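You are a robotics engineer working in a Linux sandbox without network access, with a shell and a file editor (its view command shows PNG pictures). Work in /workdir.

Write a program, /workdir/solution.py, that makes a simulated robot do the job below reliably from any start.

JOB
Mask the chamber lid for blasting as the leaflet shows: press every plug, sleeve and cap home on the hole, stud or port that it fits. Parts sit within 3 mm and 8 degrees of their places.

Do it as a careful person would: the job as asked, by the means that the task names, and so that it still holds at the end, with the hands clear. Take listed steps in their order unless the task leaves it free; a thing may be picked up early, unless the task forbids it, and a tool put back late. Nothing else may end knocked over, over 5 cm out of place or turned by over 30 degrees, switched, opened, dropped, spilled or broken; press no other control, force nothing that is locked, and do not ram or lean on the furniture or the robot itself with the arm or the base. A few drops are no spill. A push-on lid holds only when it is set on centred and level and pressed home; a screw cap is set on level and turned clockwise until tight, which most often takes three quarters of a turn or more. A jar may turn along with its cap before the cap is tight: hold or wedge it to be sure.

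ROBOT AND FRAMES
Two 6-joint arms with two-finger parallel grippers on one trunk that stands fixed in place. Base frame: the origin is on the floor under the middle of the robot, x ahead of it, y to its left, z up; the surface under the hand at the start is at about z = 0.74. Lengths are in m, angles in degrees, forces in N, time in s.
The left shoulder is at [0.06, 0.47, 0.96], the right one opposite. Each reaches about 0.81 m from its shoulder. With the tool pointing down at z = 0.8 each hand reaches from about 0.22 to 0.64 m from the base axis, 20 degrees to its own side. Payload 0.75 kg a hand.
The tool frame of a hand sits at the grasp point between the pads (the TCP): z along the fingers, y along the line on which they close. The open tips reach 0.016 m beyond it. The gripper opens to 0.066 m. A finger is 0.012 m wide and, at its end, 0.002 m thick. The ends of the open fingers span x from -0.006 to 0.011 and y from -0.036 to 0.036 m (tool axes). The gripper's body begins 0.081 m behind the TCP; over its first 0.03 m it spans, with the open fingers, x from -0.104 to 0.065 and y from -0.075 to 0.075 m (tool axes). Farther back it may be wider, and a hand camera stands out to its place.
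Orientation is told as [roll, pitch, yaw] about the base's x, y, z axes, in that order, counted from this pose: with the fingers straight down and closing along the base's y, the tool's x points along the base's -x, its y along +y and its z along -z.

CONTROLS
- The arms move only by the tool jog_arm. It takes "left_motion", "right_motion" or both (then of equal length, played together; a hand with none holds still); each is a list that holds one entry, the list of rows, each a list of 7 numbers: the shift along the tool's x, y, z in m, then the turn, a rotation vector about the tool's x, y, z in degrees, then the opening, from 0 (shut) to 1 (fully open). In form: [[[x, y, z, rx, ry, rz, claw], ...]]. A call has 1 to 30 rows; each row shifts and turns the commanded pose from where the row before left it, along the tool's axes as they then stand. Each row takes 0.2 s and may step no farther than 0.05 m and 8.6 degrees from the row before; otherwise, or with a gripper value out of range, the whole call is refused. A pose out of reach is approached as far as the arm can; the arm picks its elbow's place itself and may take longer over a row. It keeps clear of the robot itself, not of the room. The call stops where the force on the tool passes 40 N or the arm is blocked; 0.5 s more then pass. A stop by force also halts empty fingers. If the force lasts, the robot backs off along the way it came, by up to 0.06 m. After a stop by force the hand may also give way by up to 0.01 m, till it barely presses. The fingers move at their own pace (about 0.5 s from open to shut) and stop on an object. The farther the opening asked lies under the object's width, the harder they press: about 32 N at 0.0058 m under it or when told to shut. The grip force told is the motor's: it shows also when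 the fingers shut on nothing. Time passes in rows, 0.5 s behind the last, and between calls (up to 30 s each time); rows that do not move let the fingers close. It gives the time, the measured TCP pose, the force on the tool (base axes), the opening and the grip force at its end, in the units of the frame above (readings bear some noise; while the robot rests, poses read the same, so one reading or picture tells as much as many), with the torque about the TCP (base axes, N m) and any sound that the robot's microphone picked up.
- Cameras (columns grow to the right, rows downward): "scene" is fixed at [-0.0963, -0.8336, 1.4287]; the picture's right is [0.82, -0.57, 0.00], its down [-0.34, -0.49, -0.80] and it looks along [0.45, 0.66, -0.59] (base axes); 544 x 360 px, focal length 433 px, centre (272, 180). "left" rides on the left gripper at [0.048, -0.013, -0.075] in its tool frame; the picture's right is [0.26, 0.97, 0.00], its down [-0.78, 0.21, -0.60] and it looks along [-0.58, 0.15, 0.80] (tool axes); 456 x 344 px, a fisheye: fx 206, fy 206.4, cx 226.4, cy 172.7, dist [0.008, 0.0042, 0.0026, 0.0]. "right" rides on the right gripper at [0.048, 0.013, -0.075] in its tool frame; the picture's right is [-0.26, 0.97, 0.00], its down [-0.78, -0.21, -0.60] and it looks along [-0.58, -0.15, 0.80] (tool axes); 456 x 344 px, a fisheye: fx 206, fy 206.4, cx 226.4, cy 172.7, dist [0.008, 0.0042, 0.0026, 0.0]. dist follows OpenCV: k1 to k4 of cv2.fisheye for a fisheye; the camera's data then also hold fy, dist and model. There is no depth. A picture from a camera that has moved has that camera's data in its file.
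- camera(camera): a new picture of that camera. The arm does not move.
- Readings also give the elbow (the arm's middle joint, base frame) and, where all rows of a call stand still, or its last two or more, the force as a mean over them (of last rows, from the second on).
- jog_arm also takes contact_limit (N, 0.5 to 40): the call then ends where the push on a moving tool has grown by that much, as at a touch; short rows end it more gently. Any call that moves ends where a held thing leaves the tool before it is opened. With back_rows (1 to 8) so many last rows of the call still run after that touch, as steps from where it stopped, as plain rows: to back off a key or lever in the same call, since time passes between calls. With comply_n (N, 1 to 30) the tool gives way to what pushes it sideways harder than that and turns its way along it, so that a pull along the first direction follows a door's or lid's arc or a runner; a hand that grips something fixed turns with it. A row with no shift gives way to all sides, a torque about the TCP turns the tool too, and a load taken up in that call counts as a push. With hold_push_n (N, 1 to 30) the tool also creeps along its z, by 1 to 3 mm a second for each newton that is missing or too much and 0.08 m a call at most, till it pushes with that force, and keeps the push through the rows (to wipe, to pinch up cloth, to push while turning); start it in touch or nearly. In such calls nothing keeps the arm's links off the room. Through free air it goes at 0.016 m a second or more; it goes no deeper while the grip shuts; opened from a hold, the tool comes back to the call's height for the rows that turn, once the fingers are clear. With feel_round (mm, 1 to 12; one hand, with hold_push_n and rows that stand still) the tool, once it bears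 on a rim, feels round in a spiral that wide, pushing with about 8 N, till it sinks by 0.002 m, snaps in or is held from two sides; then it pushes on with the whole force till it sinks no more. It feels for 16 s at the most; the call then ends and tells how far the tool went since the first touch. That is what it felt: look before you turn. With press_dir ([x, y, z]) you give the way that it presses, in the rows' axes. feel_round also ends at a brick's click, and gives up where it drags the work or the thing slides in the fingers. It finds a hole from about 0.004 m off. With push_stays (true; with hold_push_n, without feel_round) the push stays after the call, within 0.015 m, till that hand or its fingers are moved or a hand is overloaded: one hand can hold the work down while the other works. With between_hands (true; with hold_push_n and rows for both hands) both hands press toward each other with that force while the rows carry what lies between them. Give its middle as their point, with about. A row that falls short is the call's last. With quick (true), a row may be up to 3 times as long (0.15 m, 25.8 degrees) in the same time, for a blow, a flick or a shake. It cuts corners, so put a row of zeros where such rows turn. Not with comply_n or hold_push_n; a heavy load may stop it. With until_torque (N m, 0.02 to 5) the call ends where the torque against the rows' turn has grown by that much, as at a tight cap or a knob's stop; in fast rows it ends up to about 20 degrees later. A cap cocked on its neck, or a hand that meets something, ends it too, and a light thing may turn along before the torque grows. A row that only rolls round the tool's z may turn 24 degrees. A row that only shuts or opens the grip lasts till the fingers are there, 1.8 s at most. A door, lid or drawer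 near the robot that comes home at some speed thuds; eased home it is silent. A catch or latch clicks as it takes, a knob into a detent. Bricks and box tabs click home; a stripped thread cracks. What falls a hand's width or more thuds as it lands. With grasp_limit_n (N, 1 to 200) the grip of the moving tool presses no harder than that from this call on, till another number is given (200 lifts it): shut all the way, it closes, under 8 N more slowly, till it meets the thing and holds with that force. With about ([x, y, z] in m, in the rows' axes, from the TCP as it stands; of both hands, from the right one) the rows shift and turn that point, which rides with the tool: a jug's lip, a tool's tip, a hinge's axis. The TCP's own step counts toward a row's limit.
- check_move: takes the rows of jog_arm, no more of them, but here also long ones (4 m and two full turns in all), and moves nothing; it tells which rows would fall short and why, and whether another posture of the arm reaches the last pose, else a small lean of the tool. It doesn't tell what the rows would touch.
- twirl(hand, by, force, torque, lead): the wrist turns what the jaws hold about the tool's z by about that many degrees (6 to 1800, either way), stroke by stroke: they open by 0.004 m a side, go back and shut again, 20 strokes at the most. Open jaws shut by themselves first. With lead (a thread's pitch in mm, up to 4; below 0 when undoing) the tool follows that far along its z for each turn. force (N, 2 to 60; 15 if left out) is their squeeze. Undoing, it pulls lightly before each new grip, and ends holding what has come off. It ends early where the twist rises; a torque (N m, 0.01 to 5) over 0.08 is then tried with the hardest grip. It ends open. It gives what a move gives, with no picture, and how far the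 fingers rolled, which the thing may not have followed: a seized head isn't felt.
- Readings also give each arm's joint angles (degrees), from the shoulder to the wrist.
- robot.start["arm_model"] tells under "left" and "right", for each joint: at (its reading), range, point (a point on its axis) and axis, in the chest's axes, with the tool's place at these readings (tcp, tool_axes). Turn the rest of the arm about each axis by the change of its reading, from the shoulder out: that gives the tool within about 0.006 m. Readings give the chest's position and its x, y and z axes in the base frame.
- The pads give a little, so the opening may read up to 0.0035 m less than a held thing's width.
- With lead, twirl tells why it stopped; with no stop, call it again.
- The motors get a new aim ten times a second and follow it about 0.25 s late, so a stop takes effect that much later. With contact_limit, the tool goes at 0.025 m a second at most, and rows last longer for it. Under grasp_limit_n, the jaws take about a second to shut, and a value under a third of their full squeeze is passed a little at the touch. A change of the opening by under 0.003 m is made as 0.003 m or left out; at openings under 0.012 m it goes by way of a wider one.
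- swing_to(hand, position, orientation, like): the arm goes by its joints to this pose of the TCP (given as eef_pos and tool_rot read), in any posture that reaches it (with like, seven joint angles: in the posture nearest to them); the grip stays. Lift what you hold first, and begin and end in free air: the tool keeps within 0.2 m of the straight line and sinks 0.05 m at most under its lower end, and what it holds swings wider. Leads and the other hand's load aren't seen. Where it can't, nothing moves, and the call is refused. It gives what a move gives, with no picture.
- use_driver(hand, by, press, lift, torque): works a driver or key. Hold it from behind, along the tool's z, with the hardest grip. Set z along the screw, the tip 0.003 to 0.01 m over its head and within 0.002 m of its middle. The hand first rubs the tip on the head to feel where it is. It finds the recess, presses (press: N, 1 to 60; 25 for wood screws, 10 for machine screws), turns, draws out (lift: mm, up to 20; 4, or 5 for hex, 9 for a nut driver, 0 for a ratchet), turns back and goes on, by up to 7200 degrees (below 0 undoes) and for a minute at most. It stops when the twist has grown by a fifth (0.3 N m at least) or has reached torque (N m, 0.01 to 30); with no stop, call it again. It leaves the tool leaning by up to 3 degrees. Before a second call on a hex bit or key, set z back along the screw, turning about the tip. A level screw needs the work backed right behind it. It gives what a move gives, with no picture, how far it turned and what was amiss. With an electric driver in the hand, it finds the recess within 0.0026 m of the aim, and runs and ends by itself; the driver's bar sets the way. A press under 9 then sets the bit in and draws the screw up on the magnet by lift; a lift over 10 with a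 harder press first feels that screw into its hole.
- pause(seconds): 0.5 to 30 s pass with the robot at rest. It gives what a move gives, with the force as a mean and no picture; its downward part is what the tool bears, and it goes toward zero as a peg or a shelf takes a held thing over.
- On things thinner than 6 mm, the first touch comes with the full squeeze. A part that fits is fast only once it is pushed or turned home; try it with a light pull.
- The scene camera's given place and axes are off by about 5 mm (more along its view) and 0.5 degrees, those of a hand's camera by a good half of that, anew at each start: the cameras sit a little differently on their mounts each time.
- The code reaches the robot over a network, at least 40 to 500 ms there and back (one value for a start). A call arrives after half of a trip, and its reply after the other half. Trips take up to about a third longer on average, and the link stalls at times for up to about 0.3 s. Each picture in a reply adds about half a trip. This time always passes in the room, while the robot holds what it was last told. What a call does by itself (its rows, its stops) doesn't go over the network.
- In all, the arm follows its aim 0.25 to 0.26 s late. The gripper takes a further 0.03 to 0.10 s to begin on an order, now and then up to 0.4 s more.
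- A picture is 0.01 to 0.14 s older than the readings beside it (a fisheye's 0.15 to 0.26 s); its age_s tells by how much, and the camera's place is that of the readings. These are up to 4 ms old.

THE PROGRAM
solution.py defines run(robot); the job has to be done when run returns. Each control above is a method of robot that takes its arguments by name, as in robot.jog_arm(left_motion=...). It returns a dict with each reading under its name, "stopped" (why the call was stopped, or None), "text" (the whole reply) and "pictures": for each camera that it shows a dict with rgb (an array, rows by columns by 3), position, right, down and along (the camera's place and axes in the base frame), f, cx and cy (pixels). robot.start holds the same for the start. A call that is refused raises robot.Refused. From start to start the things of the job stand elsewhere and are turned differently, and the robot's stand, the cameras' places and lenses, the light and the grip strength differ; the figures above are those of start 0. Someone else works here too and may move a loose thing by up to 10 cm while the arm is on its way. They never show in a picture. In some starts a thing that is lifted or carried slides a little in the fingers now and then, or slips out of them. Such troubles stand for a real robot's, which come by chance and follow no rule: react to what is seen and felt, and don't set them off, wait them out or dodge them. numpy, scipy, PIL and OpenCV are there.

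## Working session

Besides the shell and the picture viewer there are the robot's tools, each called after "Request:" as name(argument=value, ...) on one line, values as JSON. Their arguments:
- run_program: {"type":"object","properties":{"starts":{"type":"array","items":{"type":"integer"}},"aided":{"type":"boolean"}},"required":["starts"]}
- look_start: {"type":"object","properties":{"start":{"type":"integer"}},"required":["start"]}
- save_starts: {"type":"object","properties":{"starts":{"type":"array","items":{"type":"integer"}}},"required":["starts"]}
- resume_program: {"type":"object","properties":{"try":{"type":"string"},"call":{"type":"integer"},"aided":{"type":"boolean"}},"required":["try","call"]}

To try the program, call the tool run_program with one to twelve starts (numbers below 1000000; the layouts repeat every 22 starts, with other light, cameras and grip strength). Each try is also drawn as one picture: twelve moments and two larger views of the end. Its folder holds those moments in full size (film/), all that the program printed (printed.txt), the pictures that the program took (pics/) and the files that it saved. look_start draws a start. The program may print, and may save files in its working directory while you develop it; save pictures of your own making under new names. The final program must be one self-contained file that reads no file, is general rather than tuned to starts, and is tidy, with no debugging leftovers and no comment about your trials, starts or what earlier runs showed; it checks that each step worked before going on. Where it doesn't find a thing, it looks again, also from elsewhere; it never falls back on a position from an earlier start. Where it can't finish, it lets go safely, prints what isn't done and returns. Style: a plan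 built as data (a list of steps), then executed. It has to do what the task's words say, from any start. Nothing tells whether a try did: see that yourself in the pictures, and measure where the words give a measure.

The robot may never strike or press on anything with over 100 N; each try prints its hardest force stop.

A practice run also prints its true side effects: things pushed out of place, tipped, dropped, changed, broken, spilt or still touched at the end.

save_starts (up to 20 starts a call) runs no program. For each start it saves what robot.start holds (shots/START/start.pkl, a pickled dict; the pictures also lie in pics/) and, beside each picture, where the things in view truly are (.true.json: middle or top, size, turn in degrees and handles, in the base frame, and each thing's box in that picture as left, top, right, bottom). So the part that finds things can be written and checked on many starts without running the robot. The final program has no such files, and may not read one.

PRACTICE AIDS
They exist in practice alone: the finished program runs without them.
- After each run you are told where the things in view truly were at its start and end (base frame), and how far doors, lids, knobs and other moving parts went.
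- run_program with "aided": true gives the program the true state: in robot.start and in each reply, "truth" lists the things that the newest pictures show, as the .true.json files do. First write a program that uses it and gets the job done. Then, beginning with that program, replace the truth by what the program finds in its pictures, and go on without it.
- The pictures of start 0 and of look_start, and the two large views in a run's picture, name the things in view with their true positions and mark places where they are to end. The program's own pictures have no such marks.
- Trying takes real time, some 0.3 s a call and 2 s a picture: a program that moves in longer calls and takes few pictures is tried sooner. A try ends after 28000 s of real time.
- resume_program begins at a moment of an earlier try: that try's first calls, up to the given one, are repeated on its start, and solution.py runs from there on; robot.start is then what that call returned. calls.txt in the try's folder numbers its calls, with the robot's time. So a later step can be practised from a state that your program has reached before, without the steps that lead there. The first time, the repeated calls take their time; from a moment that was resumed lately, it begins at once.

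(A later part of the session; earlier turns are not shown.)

```bash
cd /workdir && cat src/25_parts.py && cat exdrop.py && cat mk.sh && cat g.sh
```

```text
# ---------------------------------------------------------------- the parts
# A part's frame: z up as it sits on the lid, origin where the mouth of its seat then lies.

def turned(*rings):
    """Corner points of a convex body of revolution, given as (height, radius) in mm."""
    return np.vstack([circle(radius * MM, 40, z * MM) for z, radius in rings])


def boxed(*layers):
    """Corner points of a convex stack of rectangles, given as (height, half x, half y) in mm."""
    return np.array([[sx * x, sy * y, z] for z, x, y in layers for sx in (1, -1) for sy in (1, -1)]) * MM


def plug(tip, stem, flange, head):
    return [turned((-11, tip), (-6, stem), (0, stem)), turned((0, flange), (2.8, flange)),
            turned((2.8, head), (18.2, head), (18.9, head - 0.7))]


def cup(radius, height):
    return [turned((0, radius), (height - 0.7, radius), (height, radius - 0.7))]


@dataclass(eq=False)
class Kind:
    """A kind of part. The pads take it at the height `hold`.

    `rests` are the turns (degrees about x and y) in which it can lie. It meets its seat `entry` above home,
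    and stands there by itself once it is in by `bite`.
    """
    name: str
    colour: str
    pieces: list
    hold: float
    rests: tuple
    entry: float
    bite: float = 3.2 * MM
    round: bool = True

    def __post_init__(self):
        self.points = np.vstack(self.pieces)
        self.middle = (self.points.min(0) + self.points.max(0)) / 2
        self.half = self.points.max(0) - self.middle
        self.tip, self.top = (self.middle + sense * self.half[2] * EZ for sense in (-1, 1))
        self.end_for_end = frame(rot(np.pi * EY), 2 * self.middle)

    @property
    def proud(self):
        """The same kind without the stem that a hole hides."""
        return replace(self, pieces=self.pieces[-2:])

    def resting(self, rest, yaw, place):
        """The part's frame as it lies in this way with its middle over a place on a level top."""
        T = spun(EZ, yaw) @ spun(EX, rest[0] * DEG) @ spun(EY, rest[1] * DEG)
        return shifted(T, place - np.r_[apply(T, self.middle)[:2], apply(T, self.points)[:, 2].min()])


SMALL_PLUG = Kind("small plug", "green", plug(1.75, 3.0, 7.5, 6.0), 11 * MM, ((0, 95.5), (0, 180)), 11 * MM)
LARGE_PLUG = Kind("large plug", "blue", plug(3.75, 5.05, 9.5, 8.0), 11 * MM, ((0, 95.5), (0, 180)), 11 * MM)
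SLEEVE = Kind("sleeve", "white", cup(7.1, 26.1), 17 * MM, ((0, 90), (0, 0)), 22 * MM)
SLOT_PLUG = Kind("slot plug", "orange", [boxed((-9.2, 4.9, 16.9), (-7, 5.6, 18), (0, 5.6, 18)),
                                         boxed((0, 9.6, 21.8), (2.8, 9.6, 21.8)),
                                         boxed((2.8, 5.2, 12.9), (16.7, 5.2, 12.9))],
                 1.4 * MM, ((0, 106), (0, 59), (0, 0), (0, 180), (65, 0), (123, 0)), 9 * MM, 1 * MM, round=False)
WIDE_CAP = Kind("wide cap", "red", cup(23.5, 14), 7 * MM, ((0, 0), (0, 90)), 7.5 * MM)
NARROW_CAP = Kind("narrow cap", "yellow", cup(18.5, 14), 7 * MM, ((0, 0), (0, 90)), 7.5 * MM)
CAPS = (WIDE_CAP, NARROW_CAP)
KINDS = (SMALL_PLUG, LARGE_PLUG, SLEEVE, SLOT_PLUG, *CAPS)


def hull_edges(flat):
    """Indices of a convex hull's corners in their order, and the outward normals of the edges from them."""
    order = cv2.convexHull(flat.astype(np.float32), returnPoints=False).ravel()
    along = np.roll(flat[order], -1, 0) - flat[order]
    return order, unit(along[:, ::-1] * [1, -1])


def outline(pieces, T, spacing=1.0 * MM):
    """Points of the silhouette of convex pieces whose frame in the camera's is T, and the way out at each."""
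    aimed = frame(turn_onto(T[:3, 3], EZ)) @ T

    def flatten(points):
        seen = apply(aimed, points)
        return seen[:, :2] / seen[:, 2:] * aimed[2, 3]

    hulls = [(piece, flat, *hull_edges(flat)) for piece, flat in ((p, flatten(p)) for p in pieces)]
    points, ways = [], []
    for piece, flat, order, normals in hulls:
        loop = np.r_[order, order[0]]
        length = np.r_[0, np.cumsum(np.linalg.norm(np.diff(flat[loop], axis=0), axis=1))]
        at = np.arange(spacing / 2, length[-1], spacing)
        own = np.stack([np.interp(at, length, piece[loop, k]) for k in range(3)], 1)
        edge, before, after = (np.searchsorted(length, (at + d) % length[-1]) - 1 for d in (0, -spacing, spacing))
        keep = (normals[before] * normals[after]).sum(1) > 0.5
        probe = flatten(own) + 0.5 * spacing * normals[edge]
        for other, other_flat, other_order, other_normals in hulls:
            if other is not piece:
                depth = ((probe[:, None] - other_flat[other_order]) * other_normals).sum(2).max(1)
                keep &= depth > 0.3 * spacing
        points.append(own[keep])
        ways.append(np.c_[normals[edge], np.zeros(len(at))][keep] @ aimed[:3, :3])
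    return np.vstack(points), np.vstack(ways)


HUES = {"red": (-1, 0.13), "orange": (0.13, 0.6), "yellow": (0.6, 2)}


def hue_of(rgb):
    """From 0 for red to 1 for yellow."""
    return (rgb[..., 1] - rgb[..., 2]) / np.maximum(rgb[..., 0] - rgb[..., 2], 10)


def colour_score(rgb, colour):
    """From 0 to 1: how much these pixels have the colour of that kind of part."""
    r, g, b = np.moveaxis(rgb, -1, 0)
    top = rgb.max(-1) + 12

    def ramp(value, low, high):
        return np.clip((value - low) / (high - low), 0, 1)

    if colour == "green":
        return ramp((g - np.maximum(r, b)) / top, 0.04, 0.3)
    if colour == "blue":
        depth = (b - g) / top
        mat = np.median(np.r_[depth[((b - r) / top > 0.25) & (depth < 0.32)], [0.2] * 500])
        return ramp(depth, mat + 0.08, mat + 0.25)
    if colour == "white":
        return ramp(rgb.min(-1) / top, 0.55, 0.75) * ramp(top, 70, 110)
    hue, (low, high) = hue_of(rgb), HUES[colour]
    glare = 0.5 * ramp(r, 225, 245)
    return ramp((r - b) / top, 0.1, 0.4) * ramp(hue, low - 0.1, low) * ramp(high + glare - hue, -0.2, -0.1)


def part_edges(picture, colour, pixels, normals, reach):
    """Offsets along the normals at which the part gives way to something else, and which are sound."""
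    steps = np.arange(-reach - 2.5, reach + 2.51, 0.5)
    line = pixels[:, None] + steps[:, None] * normals[:, None]
    rgb = picture.sample(picture.smooth, line)
    own = np.maximum(picture.sample(picture.score(colour), line), 0.45 * np.clip((39 - rgb.max(2)) / 25, 0, 1))
    contrast = np.linalg.norm(rgb[:, 3:-6] - rgb[:, 6:-3], axis=2)
    strength = np.sqrt(contrast) * np.maximum(own[:, :-9] + own[:, 1:-8] - own[:, 8:-1] - own[:, 9:], 0) / 2
    steps = steps[4:-5] + 0.25
    best = (strength * np.exp(-0.25 * (steps / reach) ** 2)).argmax(1)
    offsets, sound = steps[best], strength[np.arange(len(best)), best] > 1.4
    steps = np.arange(-1.5, 1.51, 0.25)
    for _ in range(2):
        line = pixels[:, None] + (offsets[:, None] + steps)[..., None] * normals[:, None]
        profile = picture.sample(picture.sharp, line) ** GAMMA
        inner, outer = profile[:, :2].mean(1), profile[:, -2:].mean(1)
        share = ((profile - outer[:, None]) * (inner - outer)[:, None]).sum(2)
        share /= ((inner - outer) ** 2).sum(1)[:, None] + 1e-9
        crossing = steps[0] + 0.25 * (np.clip(2 * share - 0.5, 0, 1).sum(1) - 0.5)
        offsets = offsets + crossing
    return offsets, sound & (abs(crossing) < 0.4) & picture.shows(pixels + offsets[:, None] * normals)


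def spread_about(T, pivot, turns, shifts):
    """Covariance of a twist of T, given spreads (degrees, mm) about and along the axes of another frame."""
    D = inverse(T) @ pivot
    R, lever = D[:3, :3], np.cross(np.eye(3), D[:3, 3])
    A = np.block([[R, np.zeros((3, 3))], [lever @ R, R]]) * np.r_[np.array(turns) * DEG, np.array(shifts) * MM]
    return A @ A.T


def fit_part(pictures, kind, guess, spread, reaches=(6, 4, 3, 2, 2)):
    """Fits a part's outline in pictures, starting from `guess`, whose covariance is `spread`.

    Gives the part's frame and the share of its visible outline that agrees.
    """
    prior, pose = np.linalg.inv(spread), guess
    for reach in reaches:
        slopes, misses, visible = [], [], 0
        for picture in pictures:
            T = inverse(picture.pose) @ pose
            points, ways = outline(kind.pieces, T)
            pixels = picture.pixel(apply(T, points))
            normals = unit(picture.pixel(apply(T, points + 1e-4 * ways)) - pixels)
            offsets, sound = part_edges(picture, kind.colour, pixels, normals, reach)
            clear = picture.shows(pixels)
            slopes.append(edge_slopes(picture, T, points, normals)[sound & clear])
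            misses.append(offsets[sound & clear])
            visible += clear.sum()
        J, offsets = np.vstack(slopes), np.concatenate(misses)
        drift, step = untwist(inverse(guess) @ pose), np.zeros(6)
        for scale in (reach, reach / 2, reach / 4):
            weights = 1 / (1 + ((offsets - J @ step) / scale) ** 2) ** 2 / max(0.5, reach / 4) ** 2
            step = np.linalg.solve(J.T @ (J * weights[:, None]) + prior, J.T @ (weights * offsets) - prior @ drift)
        pose = pose @ twist(step)
    return pose, (abs(offsets - J @ step) < 0.7).sum() / max(visible, 25 * len(pictures))


def bore_darkness(picture, end):
    """How much darker than the lip below it the middle of a sleeve's end is: near 0 if that end is closed.

    `end` lies in that face with z into the sleeve. Gives None where the picture does not show the face well.
    """
    eye = apply(inverse(end), picture.pose[:3, 3])
    up, across = np.mgrid[10:-15:-0.5, -2:2.1:0.5] * MM
    pixels = picture.project(apply(end @ spun(EZ, np.arctan2(eye[1], eye[0])), np.stack([up, across, 0 * up], -1)))
    if unit(eye)[2] > -0.25 or not picture.shows(pixels).all():
        return None
    red, _, blue = cv2.GaussianBlur(picture.sample(picture.sharp, pixels), (0, 0), 2).mean(1).T
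    behind = min(red[-4:].sum() / (blue[-4:].sum() + 1), 0.6)
    white = np.maximum(red - behind * blue, 0)[:-8] / (1 - behind)
    return float(((white - np.minimum.accumulate(white)) / (white + 15)).max())


def lip_shadow(picture, kind, middle):
    """How much darker it is within the lip of a flat-lying cap than on it: near 0 if its closed side is up.

    Gives None where the picture does not show the far side of the cap's face.
    """
    top, spokes = middle + kind.half[2] * EZ, circle(kind.half[0], 24)
    spokes = spokes[spokes @ (picture.pose[:3, 3] - top) < 0]
    pixels = picture.project(top + spokes[:, None] * np.linspace(0.96, 0.57, 16)[:, None])
    light = picture.sample(picture.smooth, pixels).sum(2)[picture.shows(pixels).all(1)]
    if len(light) < 5:
        return None
    return float(np.median((1 - light / (np.maximum.accumulate(light, 1) + 1)).max(1)))

LIMIT=5200
def more():
    rng=np.random.default_rng(int(abs(STATE['rb'].start['left_eef_pos'][0])*1e4)); done=set(); inner=Job.line_up
    def line_up(j,arm,station):
        s=station.seat
        if s.kind is station.kind and s.name not in done:
            done.add(s.name)
            if rng.random()<{'green':.25,'blue':.4,'white':1,'orange':1,'red':.6,'yellow':.6}[s.kind.colour]:
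                tool=hover_over(j.placing(arm,station)@inverse(arm.load.held),station.up)
                for k in range(6):
                    T=shifted(tool,np.r_[rng.uniform(-.03,.01),rng.uniform(-.03,.03)-.2*s.home[1,3],.004])
                    if arm.go(arm.joints(T),j.world.space(),1): break
                say('  DROP',N(),s.kind.colour); arm.set_jaws(arm.opening+.008); arm.set_jaws(0); j.check_hold(arm)
        return inner(j,arm,station)
    Job.line_up=line_up
    inner2=Job.advance; lost={}
    def advance(j,seat):
        if lost.get(seat.name,0)>=2: return True
        try: return inner2(j,seat)
        except Trouble as e:
            if 'nowhere' in str(e): lost[seat.name]=lost.get(seat.name,0)+1
            raise
    Job.advance=advance
    inner3=Job.mask
    def mask(j,name):
        inner3(j,name)
        if name=='right slanted port' and 'fake' not in done:
            done.add('fake'); say('  FAKE POP',N()); j.arms['left'].pops.append(apply(j.world.lid,np.r_[rng.uniform(-.04,.04),rng.uniform(-.1,.1),.03])); j.persist(j.press_loosened)
    Job.mask=mask
#!/bin/sh
cd /workdir; cat src/*.py exjob.py $1 > solution.py; python -c "import ast;ast.parse(open('solution.py').read())" && python -m pyflakes solution.py 2>/dev/null; wc -l solution.py
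#!/bin/sh
# g.sh RUNNO : short digest of the logs
for f in /workdir/runs/$1_*/say.txt; do echo "-- $(basename $(dirname $f))"; grep -E "TROUB|STOP|HEARD|REACH|END|LATE|fetch|  rake|enter .* False|search|SLID|draw_out|ASTRAY|LOOSENED|SLEEVE ON|REFUSED|Error|DROP" $f | sed -E 's/!! TROUBLE/!/; s/(STOPPED [0-9]+ \w+).*/\1/' | awk '{printf "%s;", $0}' | sed 's/  */ /g' | cut -c1-${2:-1100}; echo; done
```

```bash
cd /workdir && cat sub.py && cat exjob.py && sed -n 1,60p src/30_lid.py && cat t41.py
```

```text
def sub(p,*pairs):
    s=open(p).read()
    for a,b in zip(pairs[::2],pairs[1::2]):
        assert s.count(a)==1,(p,a,s.count(a)); s=s.replace(a,b)
    open(p,'w').write(s)

import pickle, time, traceback
SAID=[]; STATE={}
def say(*a): SAID.append(' '.join(str(x) for x in a))
def r1(x,s=MM): return np.round(np.asarray(x)/s,1).tolist()
class Late(BaseException): pass
LIMIT=3000
class Rec:
    def __init__(s,robot):
        s.robot=robot; s.start=robot.start; s.Refused=robot.Refused; s.log=[]; s.last=robot.start; s.arms={}; s.tag=''
    def __getattr__(s,name):
        def call(**k):
            if s.last['clock']>LIMIT: raise Late()
            try: r=getattr(s.robot,name)(**k)
            except s.Refused as e: say('   REFUSED',name,str(e)[:150]); raise
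            if name=='camera':
                c=k['camera']; pic=dict(r['pictures'][c]); pic['rgb']=cv2.imencode('.png',pic['rgb'])[1]
                s.log.append(dict(kind='cam',h=c,tag=s.tag,pic=pic,r={a:b for a,b in s.last.items() if a not in('pictures','truth','text','arm_model')},q={h:a.q.copy() for h,a in s.arms.items()},x=next(iter(s.arms.values())).calibration.x.copy() if s.arms else None))
            else:
                s.last=r; h=k.get('hand') or ('left' if 'left_motion' in k else 'right')
                s.log.append(dict(kind=name,h=h,tag=s.tag,k=k,aim=s.arms[h].aim.copy() if s.arms else None,r={a:b for a,b in r.items() if a not in('pictures','truth')}))
                if r['stopped']: say('   STOPPED',len(s.log),s.tag,r['stopped'])
                if 'out of reach' in r['text']: say('   REACH',len(s.log),s.tag,[l for l in r['text'].split('\n') if 'out of reach' in l][0][:140])
                for l in r['text'].split('\n'):
                    if 'heard' in l and l.strip()!='heard: snap': say('   HEARD',len(s.log),s.tag,l)
            return r
        return call
def wrap(owner,name,after=None,before=None,tag=True):
    f=owner[name] if isinstance(owner,dict) else getattr(owner,name)
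    def g(*a,**k):
        rb=STATE['rb']; old=rb.tag
        if tag: rb.tag=name
        pre=before(*a,**k) if before else None
        try: r=f(*a,**k)
        finally: rb.tag=old
        if after: after(r,pre,*a,**k)
        return r
    owner.__setitem__(name,g) if isinstance(owner,dict) else setattr(owner,name,g)
def N(): return len(STATE['rb'].log)
def lidxy(p): return r1(apply(inverse(STATE['job'].world.lid),p)[:2])
def snap(tag):
    w=STATE['job'].world; STATE.setdefault('worlds',[]).append(dict(n=N(),tag=tag,x=w.calibration.x.copy(),leaflet=w.leaflet,wall=w.wall,bars=list(w.bars),mat=w.mat,filled=[s.filled for s in w.seats],parts=[(p.kind.name,p.pose,p.distance) for p in w.parts],extra=[(p.hollow,p.hole and w.seats.index(p.hole)) for p in w.parts]))
def hopdesc(h):
    T=h.pose@h.grip; return '%s b%d l%d w%d>%s'%(h.side[0],round(np.arctan2(-h.grip[0,2],-h.grip[2,2])/DEG),np.arccos(-T[2,2])/DEG,h.opening/MM,'bench' if not h.target.seat else 'seat' if h.target.seat.kind is h.target.kind else 'hole')
def instrument():
    G=globals()
    def trouble(s,m): Exception.__init__(s,m); say('  !! TROUBLE',N(),STATE['rb'].tag,m)
    Trouble.__init__=trouble
    def init(r,pre,job,robot): STATE['job']=job; robot.arms=job.arms
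    wrap(Lookout,'__init__',init)
    wrap(Job,'survey',lambda r,p,j:(snap('survey'),say('survey',N(),[sum(p.kind is k for p in j.world.parts) for k in KINDS],len(j.world.bars),len(j.world.wall),len(j.world.mat))))
    wrap(Job,'mask',lambda r,p,j,n:None,lambda j,n:next(s for s in j.world.seats if s.name==n).filled or say('==',n,N(),'t',STATE['rb'].last['clock']))
    wrap(Job,'best_route',lambda r,p,j,s:(snap('route'),say(' route',N(),lidxy(r[0].middle),'%.1f'%r[2],[hopdesc(h) for h in r[1]],'%.0fs'%(time.process_time()-p))),lambda j,s:time.process_time())
    wrap(Job,'fetch',None,lambda j,p:(snap('fetch'),say(' fetch',N(),p.kind.colour,lidxy(p.middle))))
    wrap(G,'rough_grip',lambda r,p,*a:say('  rough %.1f'%r[0],r[1],r[2] is not None and 'lean %d slope %d open %d'%(np.arccos(-r[2][2,2])/DEG,np.arcsin(r[2][2,1])/DEG,r[3]/MM)))
    wrap(G,'fit_part',lambda r,p,*a,**k:STATE.setdefault('shares',[]).append(round(float(r[1]),2)),tag=False)
    wrap(Job,'refit',lambda r,p,j,part,pics:say('  refit',N(),max(STATE['shares'][-2:]),r1(part.middle-p),round(rotvec(r[:3,:3])[2]/DEG)),lambda j,part,pics:part.middle,tag=False)
    wrap(Job,'take',lambda r,p,*a:say('  took',N(),r1(r.opening)))
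    def fh(r,p,pic,kind,tool,held):
        tip=kind.points[:,2].min()*EZ; STATE['rb'].log[-1]['held']=(kind.name,held,r[0]); say('  held',N(),'%.2f'%r[1],'tip',r1(apply(r[0],tip)-apply(held,tip)),'turn',r1(np.cross(held[:3,2],r[0][:3,2]),DEG))
    wrap(G,'fit_held',fh,tag=False)
    wrap(G,'bore_darkness',lambda r,p,*a:r is not None and say('  bore',N(),round(r,2)),tag=False)
    def st(arm):
        home=STATE['home']; k=arm.load.part.kind; tip=k.points[:,2].min()*EZ; E=inverse(home)@arm.pose@arm.load.held
        return '%s tilt %.0f F %s'%(r1(apply(E,tip)-tip),angle_between(E[:3,2],EZ)/DEG,np.round(np.array(arm.reply[arm.side+'_ft_force'])@home[:3,:3]).astype(int).tolist())
    def lined(r,p,j,arm,station):
        if r is None: return say('  lined',N(),'SLID')
        STATE['home']=r; say('  lined',N(),st(arm),'lean %d'%(np.arccos(-arm.pose[2,2])/DEG),'lid',r1(r[:3,3]-station.pose[:3,3]))
    wrap(Job,'line_up',lined)
    wrap(Job,'enter',lambda r,p,j,arm,home:say('  enter',N(),r,st(arm)))
    wrap(Job,'press',lambda r,p,j,arm,*a:say('  press',N(),'SNAP' if arm.snaps>a[-1] else 'NO SNAP',st(arm) if arm.load else 'top %s F %s'%(r1(apply(inverse(a[1])@arm.pose,a[0])),np.round(np.array(arm.reply[arm.side+'_ft_force'])@a[1][:3,:3]).astype(int).tolist())))
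    wrap(Arm,'bear',lambda r,p,arm,pt,f,rad=0,*a:say('    bear',N(),round(np.linalg.norm(f)),rad/MM,st(arm) if arm.load else '%s %s'%(r1(apply(arm.pose,pt)-p),np.round(arm.reply[arm.side+'_ft_force']).astype(int).tolist())),lambda arm,pt,*a:apply(arm.pose,pt),tag=False)
    for n in('put_down','put_aside','review','search','check_ends','recover','gather','thumb','draw_out','rake'): wrap(Job,n,None,lambda *a,n=n,**k:say('  '+n,N()))
    wrap(Job,'awkward',lambda r,p,j:say('  awkward',r and (r.kind.colour,lidxy(r.middle))))
    wrap(G,'best_rake',lambda r,p,*a:say('  best_rake %.1f'%r[0],r[1],r[1] and r1((r[2][-1]-r[2][0])[:3,3])))
    wrap(Arm,'drag',lambda r,p,arm,*a:say('   drag',N(),p,'>',r1((arm.pose-a[0][-1])[:3,3]),arm.force),lambda arm,*a:(r1((arm.pose-a[0][0])[:3,3]),arm.force))
    wrap(Job,'review',lambda r,p,j,pl:(snap('review'),say('   now',[len(j.world.loose(k)) for k in KINDS])))
    for n in('measure_load','let_go','insert'): wrap(Job,n)
    wrap(G,'lip_shadow',lambda r,p,*a:r is not None and say('  lip',N(),round(r,2)),tag=False)
    wrap(World,'_take_in_stray',lambda r,p,w,pic,k,px:say('  stray',N(),k.colour,np.round(px),[(lidxy(q.middle),r1(q.middle[2]-BENCH_Z),round(np.arccos(q.pose[2,2])/DEG),q.propped,q.hole and q.hole.name) for q in w.loose(k) if (q,q.distance) not in p]),lambda w,pic,k,px:[(q,q.distance) for q in w.loose(k)],tag=False)
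    wrap(G,'cover',lambda r,p,*a:STATE['rb'].tag=='check_standing' and say('  standing',N(),[round(x[0],2) for x in r]),tag=False)
    wrap(Job,'check_standing')
    import sys
    wrap(Arm,'reset_aim',None,lambda arm:sys._getframe(2).f_code.co_name=='follow' and say('   ASTRAY',N(),STATE['rb'].tag,r1(sys._getframe(2).f_locals['miss'],DEG)),tag=False)
    wrap(Job,'press_loosened',None,lambda j:any(a.pops for a in j.arms.values()) and say('  LOOSENED',N()))
    wrap(World,'read_sleeve_on_lid',lambda r,p,w,pics:say('  SLEEVE ON LID',N(),len(pics),[lidxy(q.middle) for q in w.loose(SLEEVE)]))
    if 'more' in G: more()
real_run=run
def run(robot):
    rb=STATE['rb']=Rec(robot); np.set_printoptions(linewidth=200,suppress=True); instrument()
    try: real_run(rb)
    except Late: say('LATE')
    except BaseException: say(traceback.format_exc()); raise
    finally:
        if 'job' in STATE: say('END',N(),'t',rb.last['clock'],'cpu %.0f'%time.process_time(),'MB',__import__('resource').getrusage(0).ru_maxrss//1024,'unfilled',[s.name for s in STATE['job'].world.seats if not s.filled]); snap('end')
        pickle.dump(rb.log,open('log.pkl','wb')); pickle.dump(STATE.get('worlds'),open('worlds.pkl','wb')); open('say.txt','w').write('\n'.join(SAID)+'\n')


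# ---------------------------------------------------------------- the lid
# The lid's frame: origin in the middle of its top, x away from the robot, y along its length, z up.

LID_HEIGHT = 0.036
LID_HALF, LID_CORNER = np.array([0.07, 0.12]), 0.015
PORT_SLANT = 28 * DEG
EDGE_NOISE, EDGE_BLOOM = 0.5, 0.35


@dataclass(eq=False)
class Seat:
    """A hole, stud or port. `mouth` (z outward) is given in the lid's frame; a part is home `sink` below it.

    `rings` are the circles that show on it: their radius, and 1 where the bright side is inside.
    """
    name: str
    kind: Kind
    mouth: np.ndarray
    rings: tuple = ()
    sink: float = 0.0
    filled: bool = False

    def __post_init__(self):
        self.home = self.mouth @ frame(None, -self.sink * EZ)

    def takes(self, kind):
        """Whether a part of this kind can stand here."""
        return kind is self.kind or (kind, self.kind) == (SMALL_PLUG, LARGE_PLUG)


def lid_seats():
    hands = (("left", 1), ("right", -1))
    seats = [Seat(f"{row} {hand} corner hole", SMALL_PLUG, frame(None, [x, s * 0.104, 0]), ((3.55 * MM, -1),))
             for row, x in (("rear", 0.054), ("front", -0.054)) for hand, s in hands]
    seats += [Seat(f"{hand} front hole", LARGE_PLUG, frame(None, [-0.048, s * 0.052, 0]), ((5.9 * MM, -1),))
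              for hand, s in (("middle", 0), *hands)]
    seats += [Seat(f"{hand} stud", SLEEVE, frame(None, [-0.008, s * 0.056, 0.022]), sink=0.022) for hand, s in hands]
    seats += [Seat("slot", SLOT_PLUG, frame(None, [-0.008, 0, 0.012]))]
    seats += [Seat(f"{hand} upright port", WIDE_CAP, frame(None, [0.038, s * 0.036, 0.0305]),
                   ((12 * MM, -1), (20 * MM, 1)), WIDE_CAP.entry) for hand, s in hands]
    seats += [Seat(f"{hand} slanted port", NARROW_CAP, frame(rot(-s * PORT_SLANT * EX), [0.006, s * 0.111, 0.0356]),
                   ((8 * MM, -1), (15 * MM, 1)), NARROW_CAP.entry) for hand, s in hands]
    return seats


def lid_edges(seats):
    """Points on the lid's visible edges, with the way from bright to dark and the face's normal."""
    points, outward = [], []
    inner = LID_HALF - LID_CORNER
    for s in (1, -1):
        points += [[s * LID_HALF[0], y, 0] for y in np.linspace(-inner[1], inner[1], 36)]
        points += [[x, s * LID_HALF[1], 0] for x in np.linspace(-inner[0], inner[0], 20)]
        outward += [s * EX] * 36 + [s * EY] * 20
    for way in circle(1, 24):
        if abs(way[:2]).min() > 0.1:
            points.append(np.r_[np.sign(way[:2]) * inner, 0] + LID_CORNER * way)
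            outward.append(way)
    faces = [EZ] * len(points)
from dev import *
import multiprocessing as mp
class FA(Arm):
    def __init__(s,side,cal): s.side,s.calibration=side,cal
def job_of(w):
    j=Job.__new__(Job); j.world=w; j.chance=np.random.default_rng(0); j.arms={h:FA(h,w.calibration) for h in SIDES}
    if not len(w.mat):
        g=apply(w.lid,np.moveaxis(np.mgrid[-.17:.15:.01,-.45:.45:.01,0:1],0,-1).reshape(-1,3)); g[:,2]=BENCH_Z; w.mat=g
    return j
def desc(j,h):
    T=h.pose@h.grip; s='%s b%d l%d'%(h.side[0],round(np.arctan2(-h.grip[0,2],-h.grip[2,2])/DEG),np.arccos(-T[2,2])/DEG)
    a=j.arms[h.side]; g=Grips(h.grip[None],np.array([[h.opening,h.width+JAW_SLACK]]),np.zeros(1)); c,f=h.target.holds(a,j.world.space(),g,True); T=f[0]@h.grip
    return s+'>%s(l%d e%d)'%('bench%d'%(np.arccos(h.target.pose[2,2])/DEG) if not h.target.seat else 'seat' if h.target.seat.kind is h.target.kind else 'hole',np.arccos(-T[2,2])/DEG,a.joints(T)[2]/DEG if np.isfinite(c[0]) else -1)
def one(run):
    s=int(run.split('start')[1]); j=job_of(world_of(run)); w=j.world; out=[]
    for seat in w.seats:
        if w.loose(seat.kind):
            if seat.kind in (SLOT_PLUG,*CAPS) or 'all' in sys.argv:
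                p,r,c=j.best_route(seat)
                if seat.kind is SLOT_PLUG or c>7: out.append('%s %.1f %s'%(seat.kind.colour,c,[desc(j,h) for h in r]))
            else: p=w.loose(seat.kind)[0]
            w.parts.remove(p)
        seat.filled=True
    return s%22,out
if __name__=='__main__':
    runs={int(r.split('start')[1])%22:r for r in sorted(glob.glob('runs/02[012]_start*')) if glob.glob(r+'/world.pkl')}
    with mp.Pool(2) as P:
        for s,out in P.imap(one,[runs[k] for k in sorted(runs)]): print(s,' | '.join(out).replace("'",''),flush=True)
```

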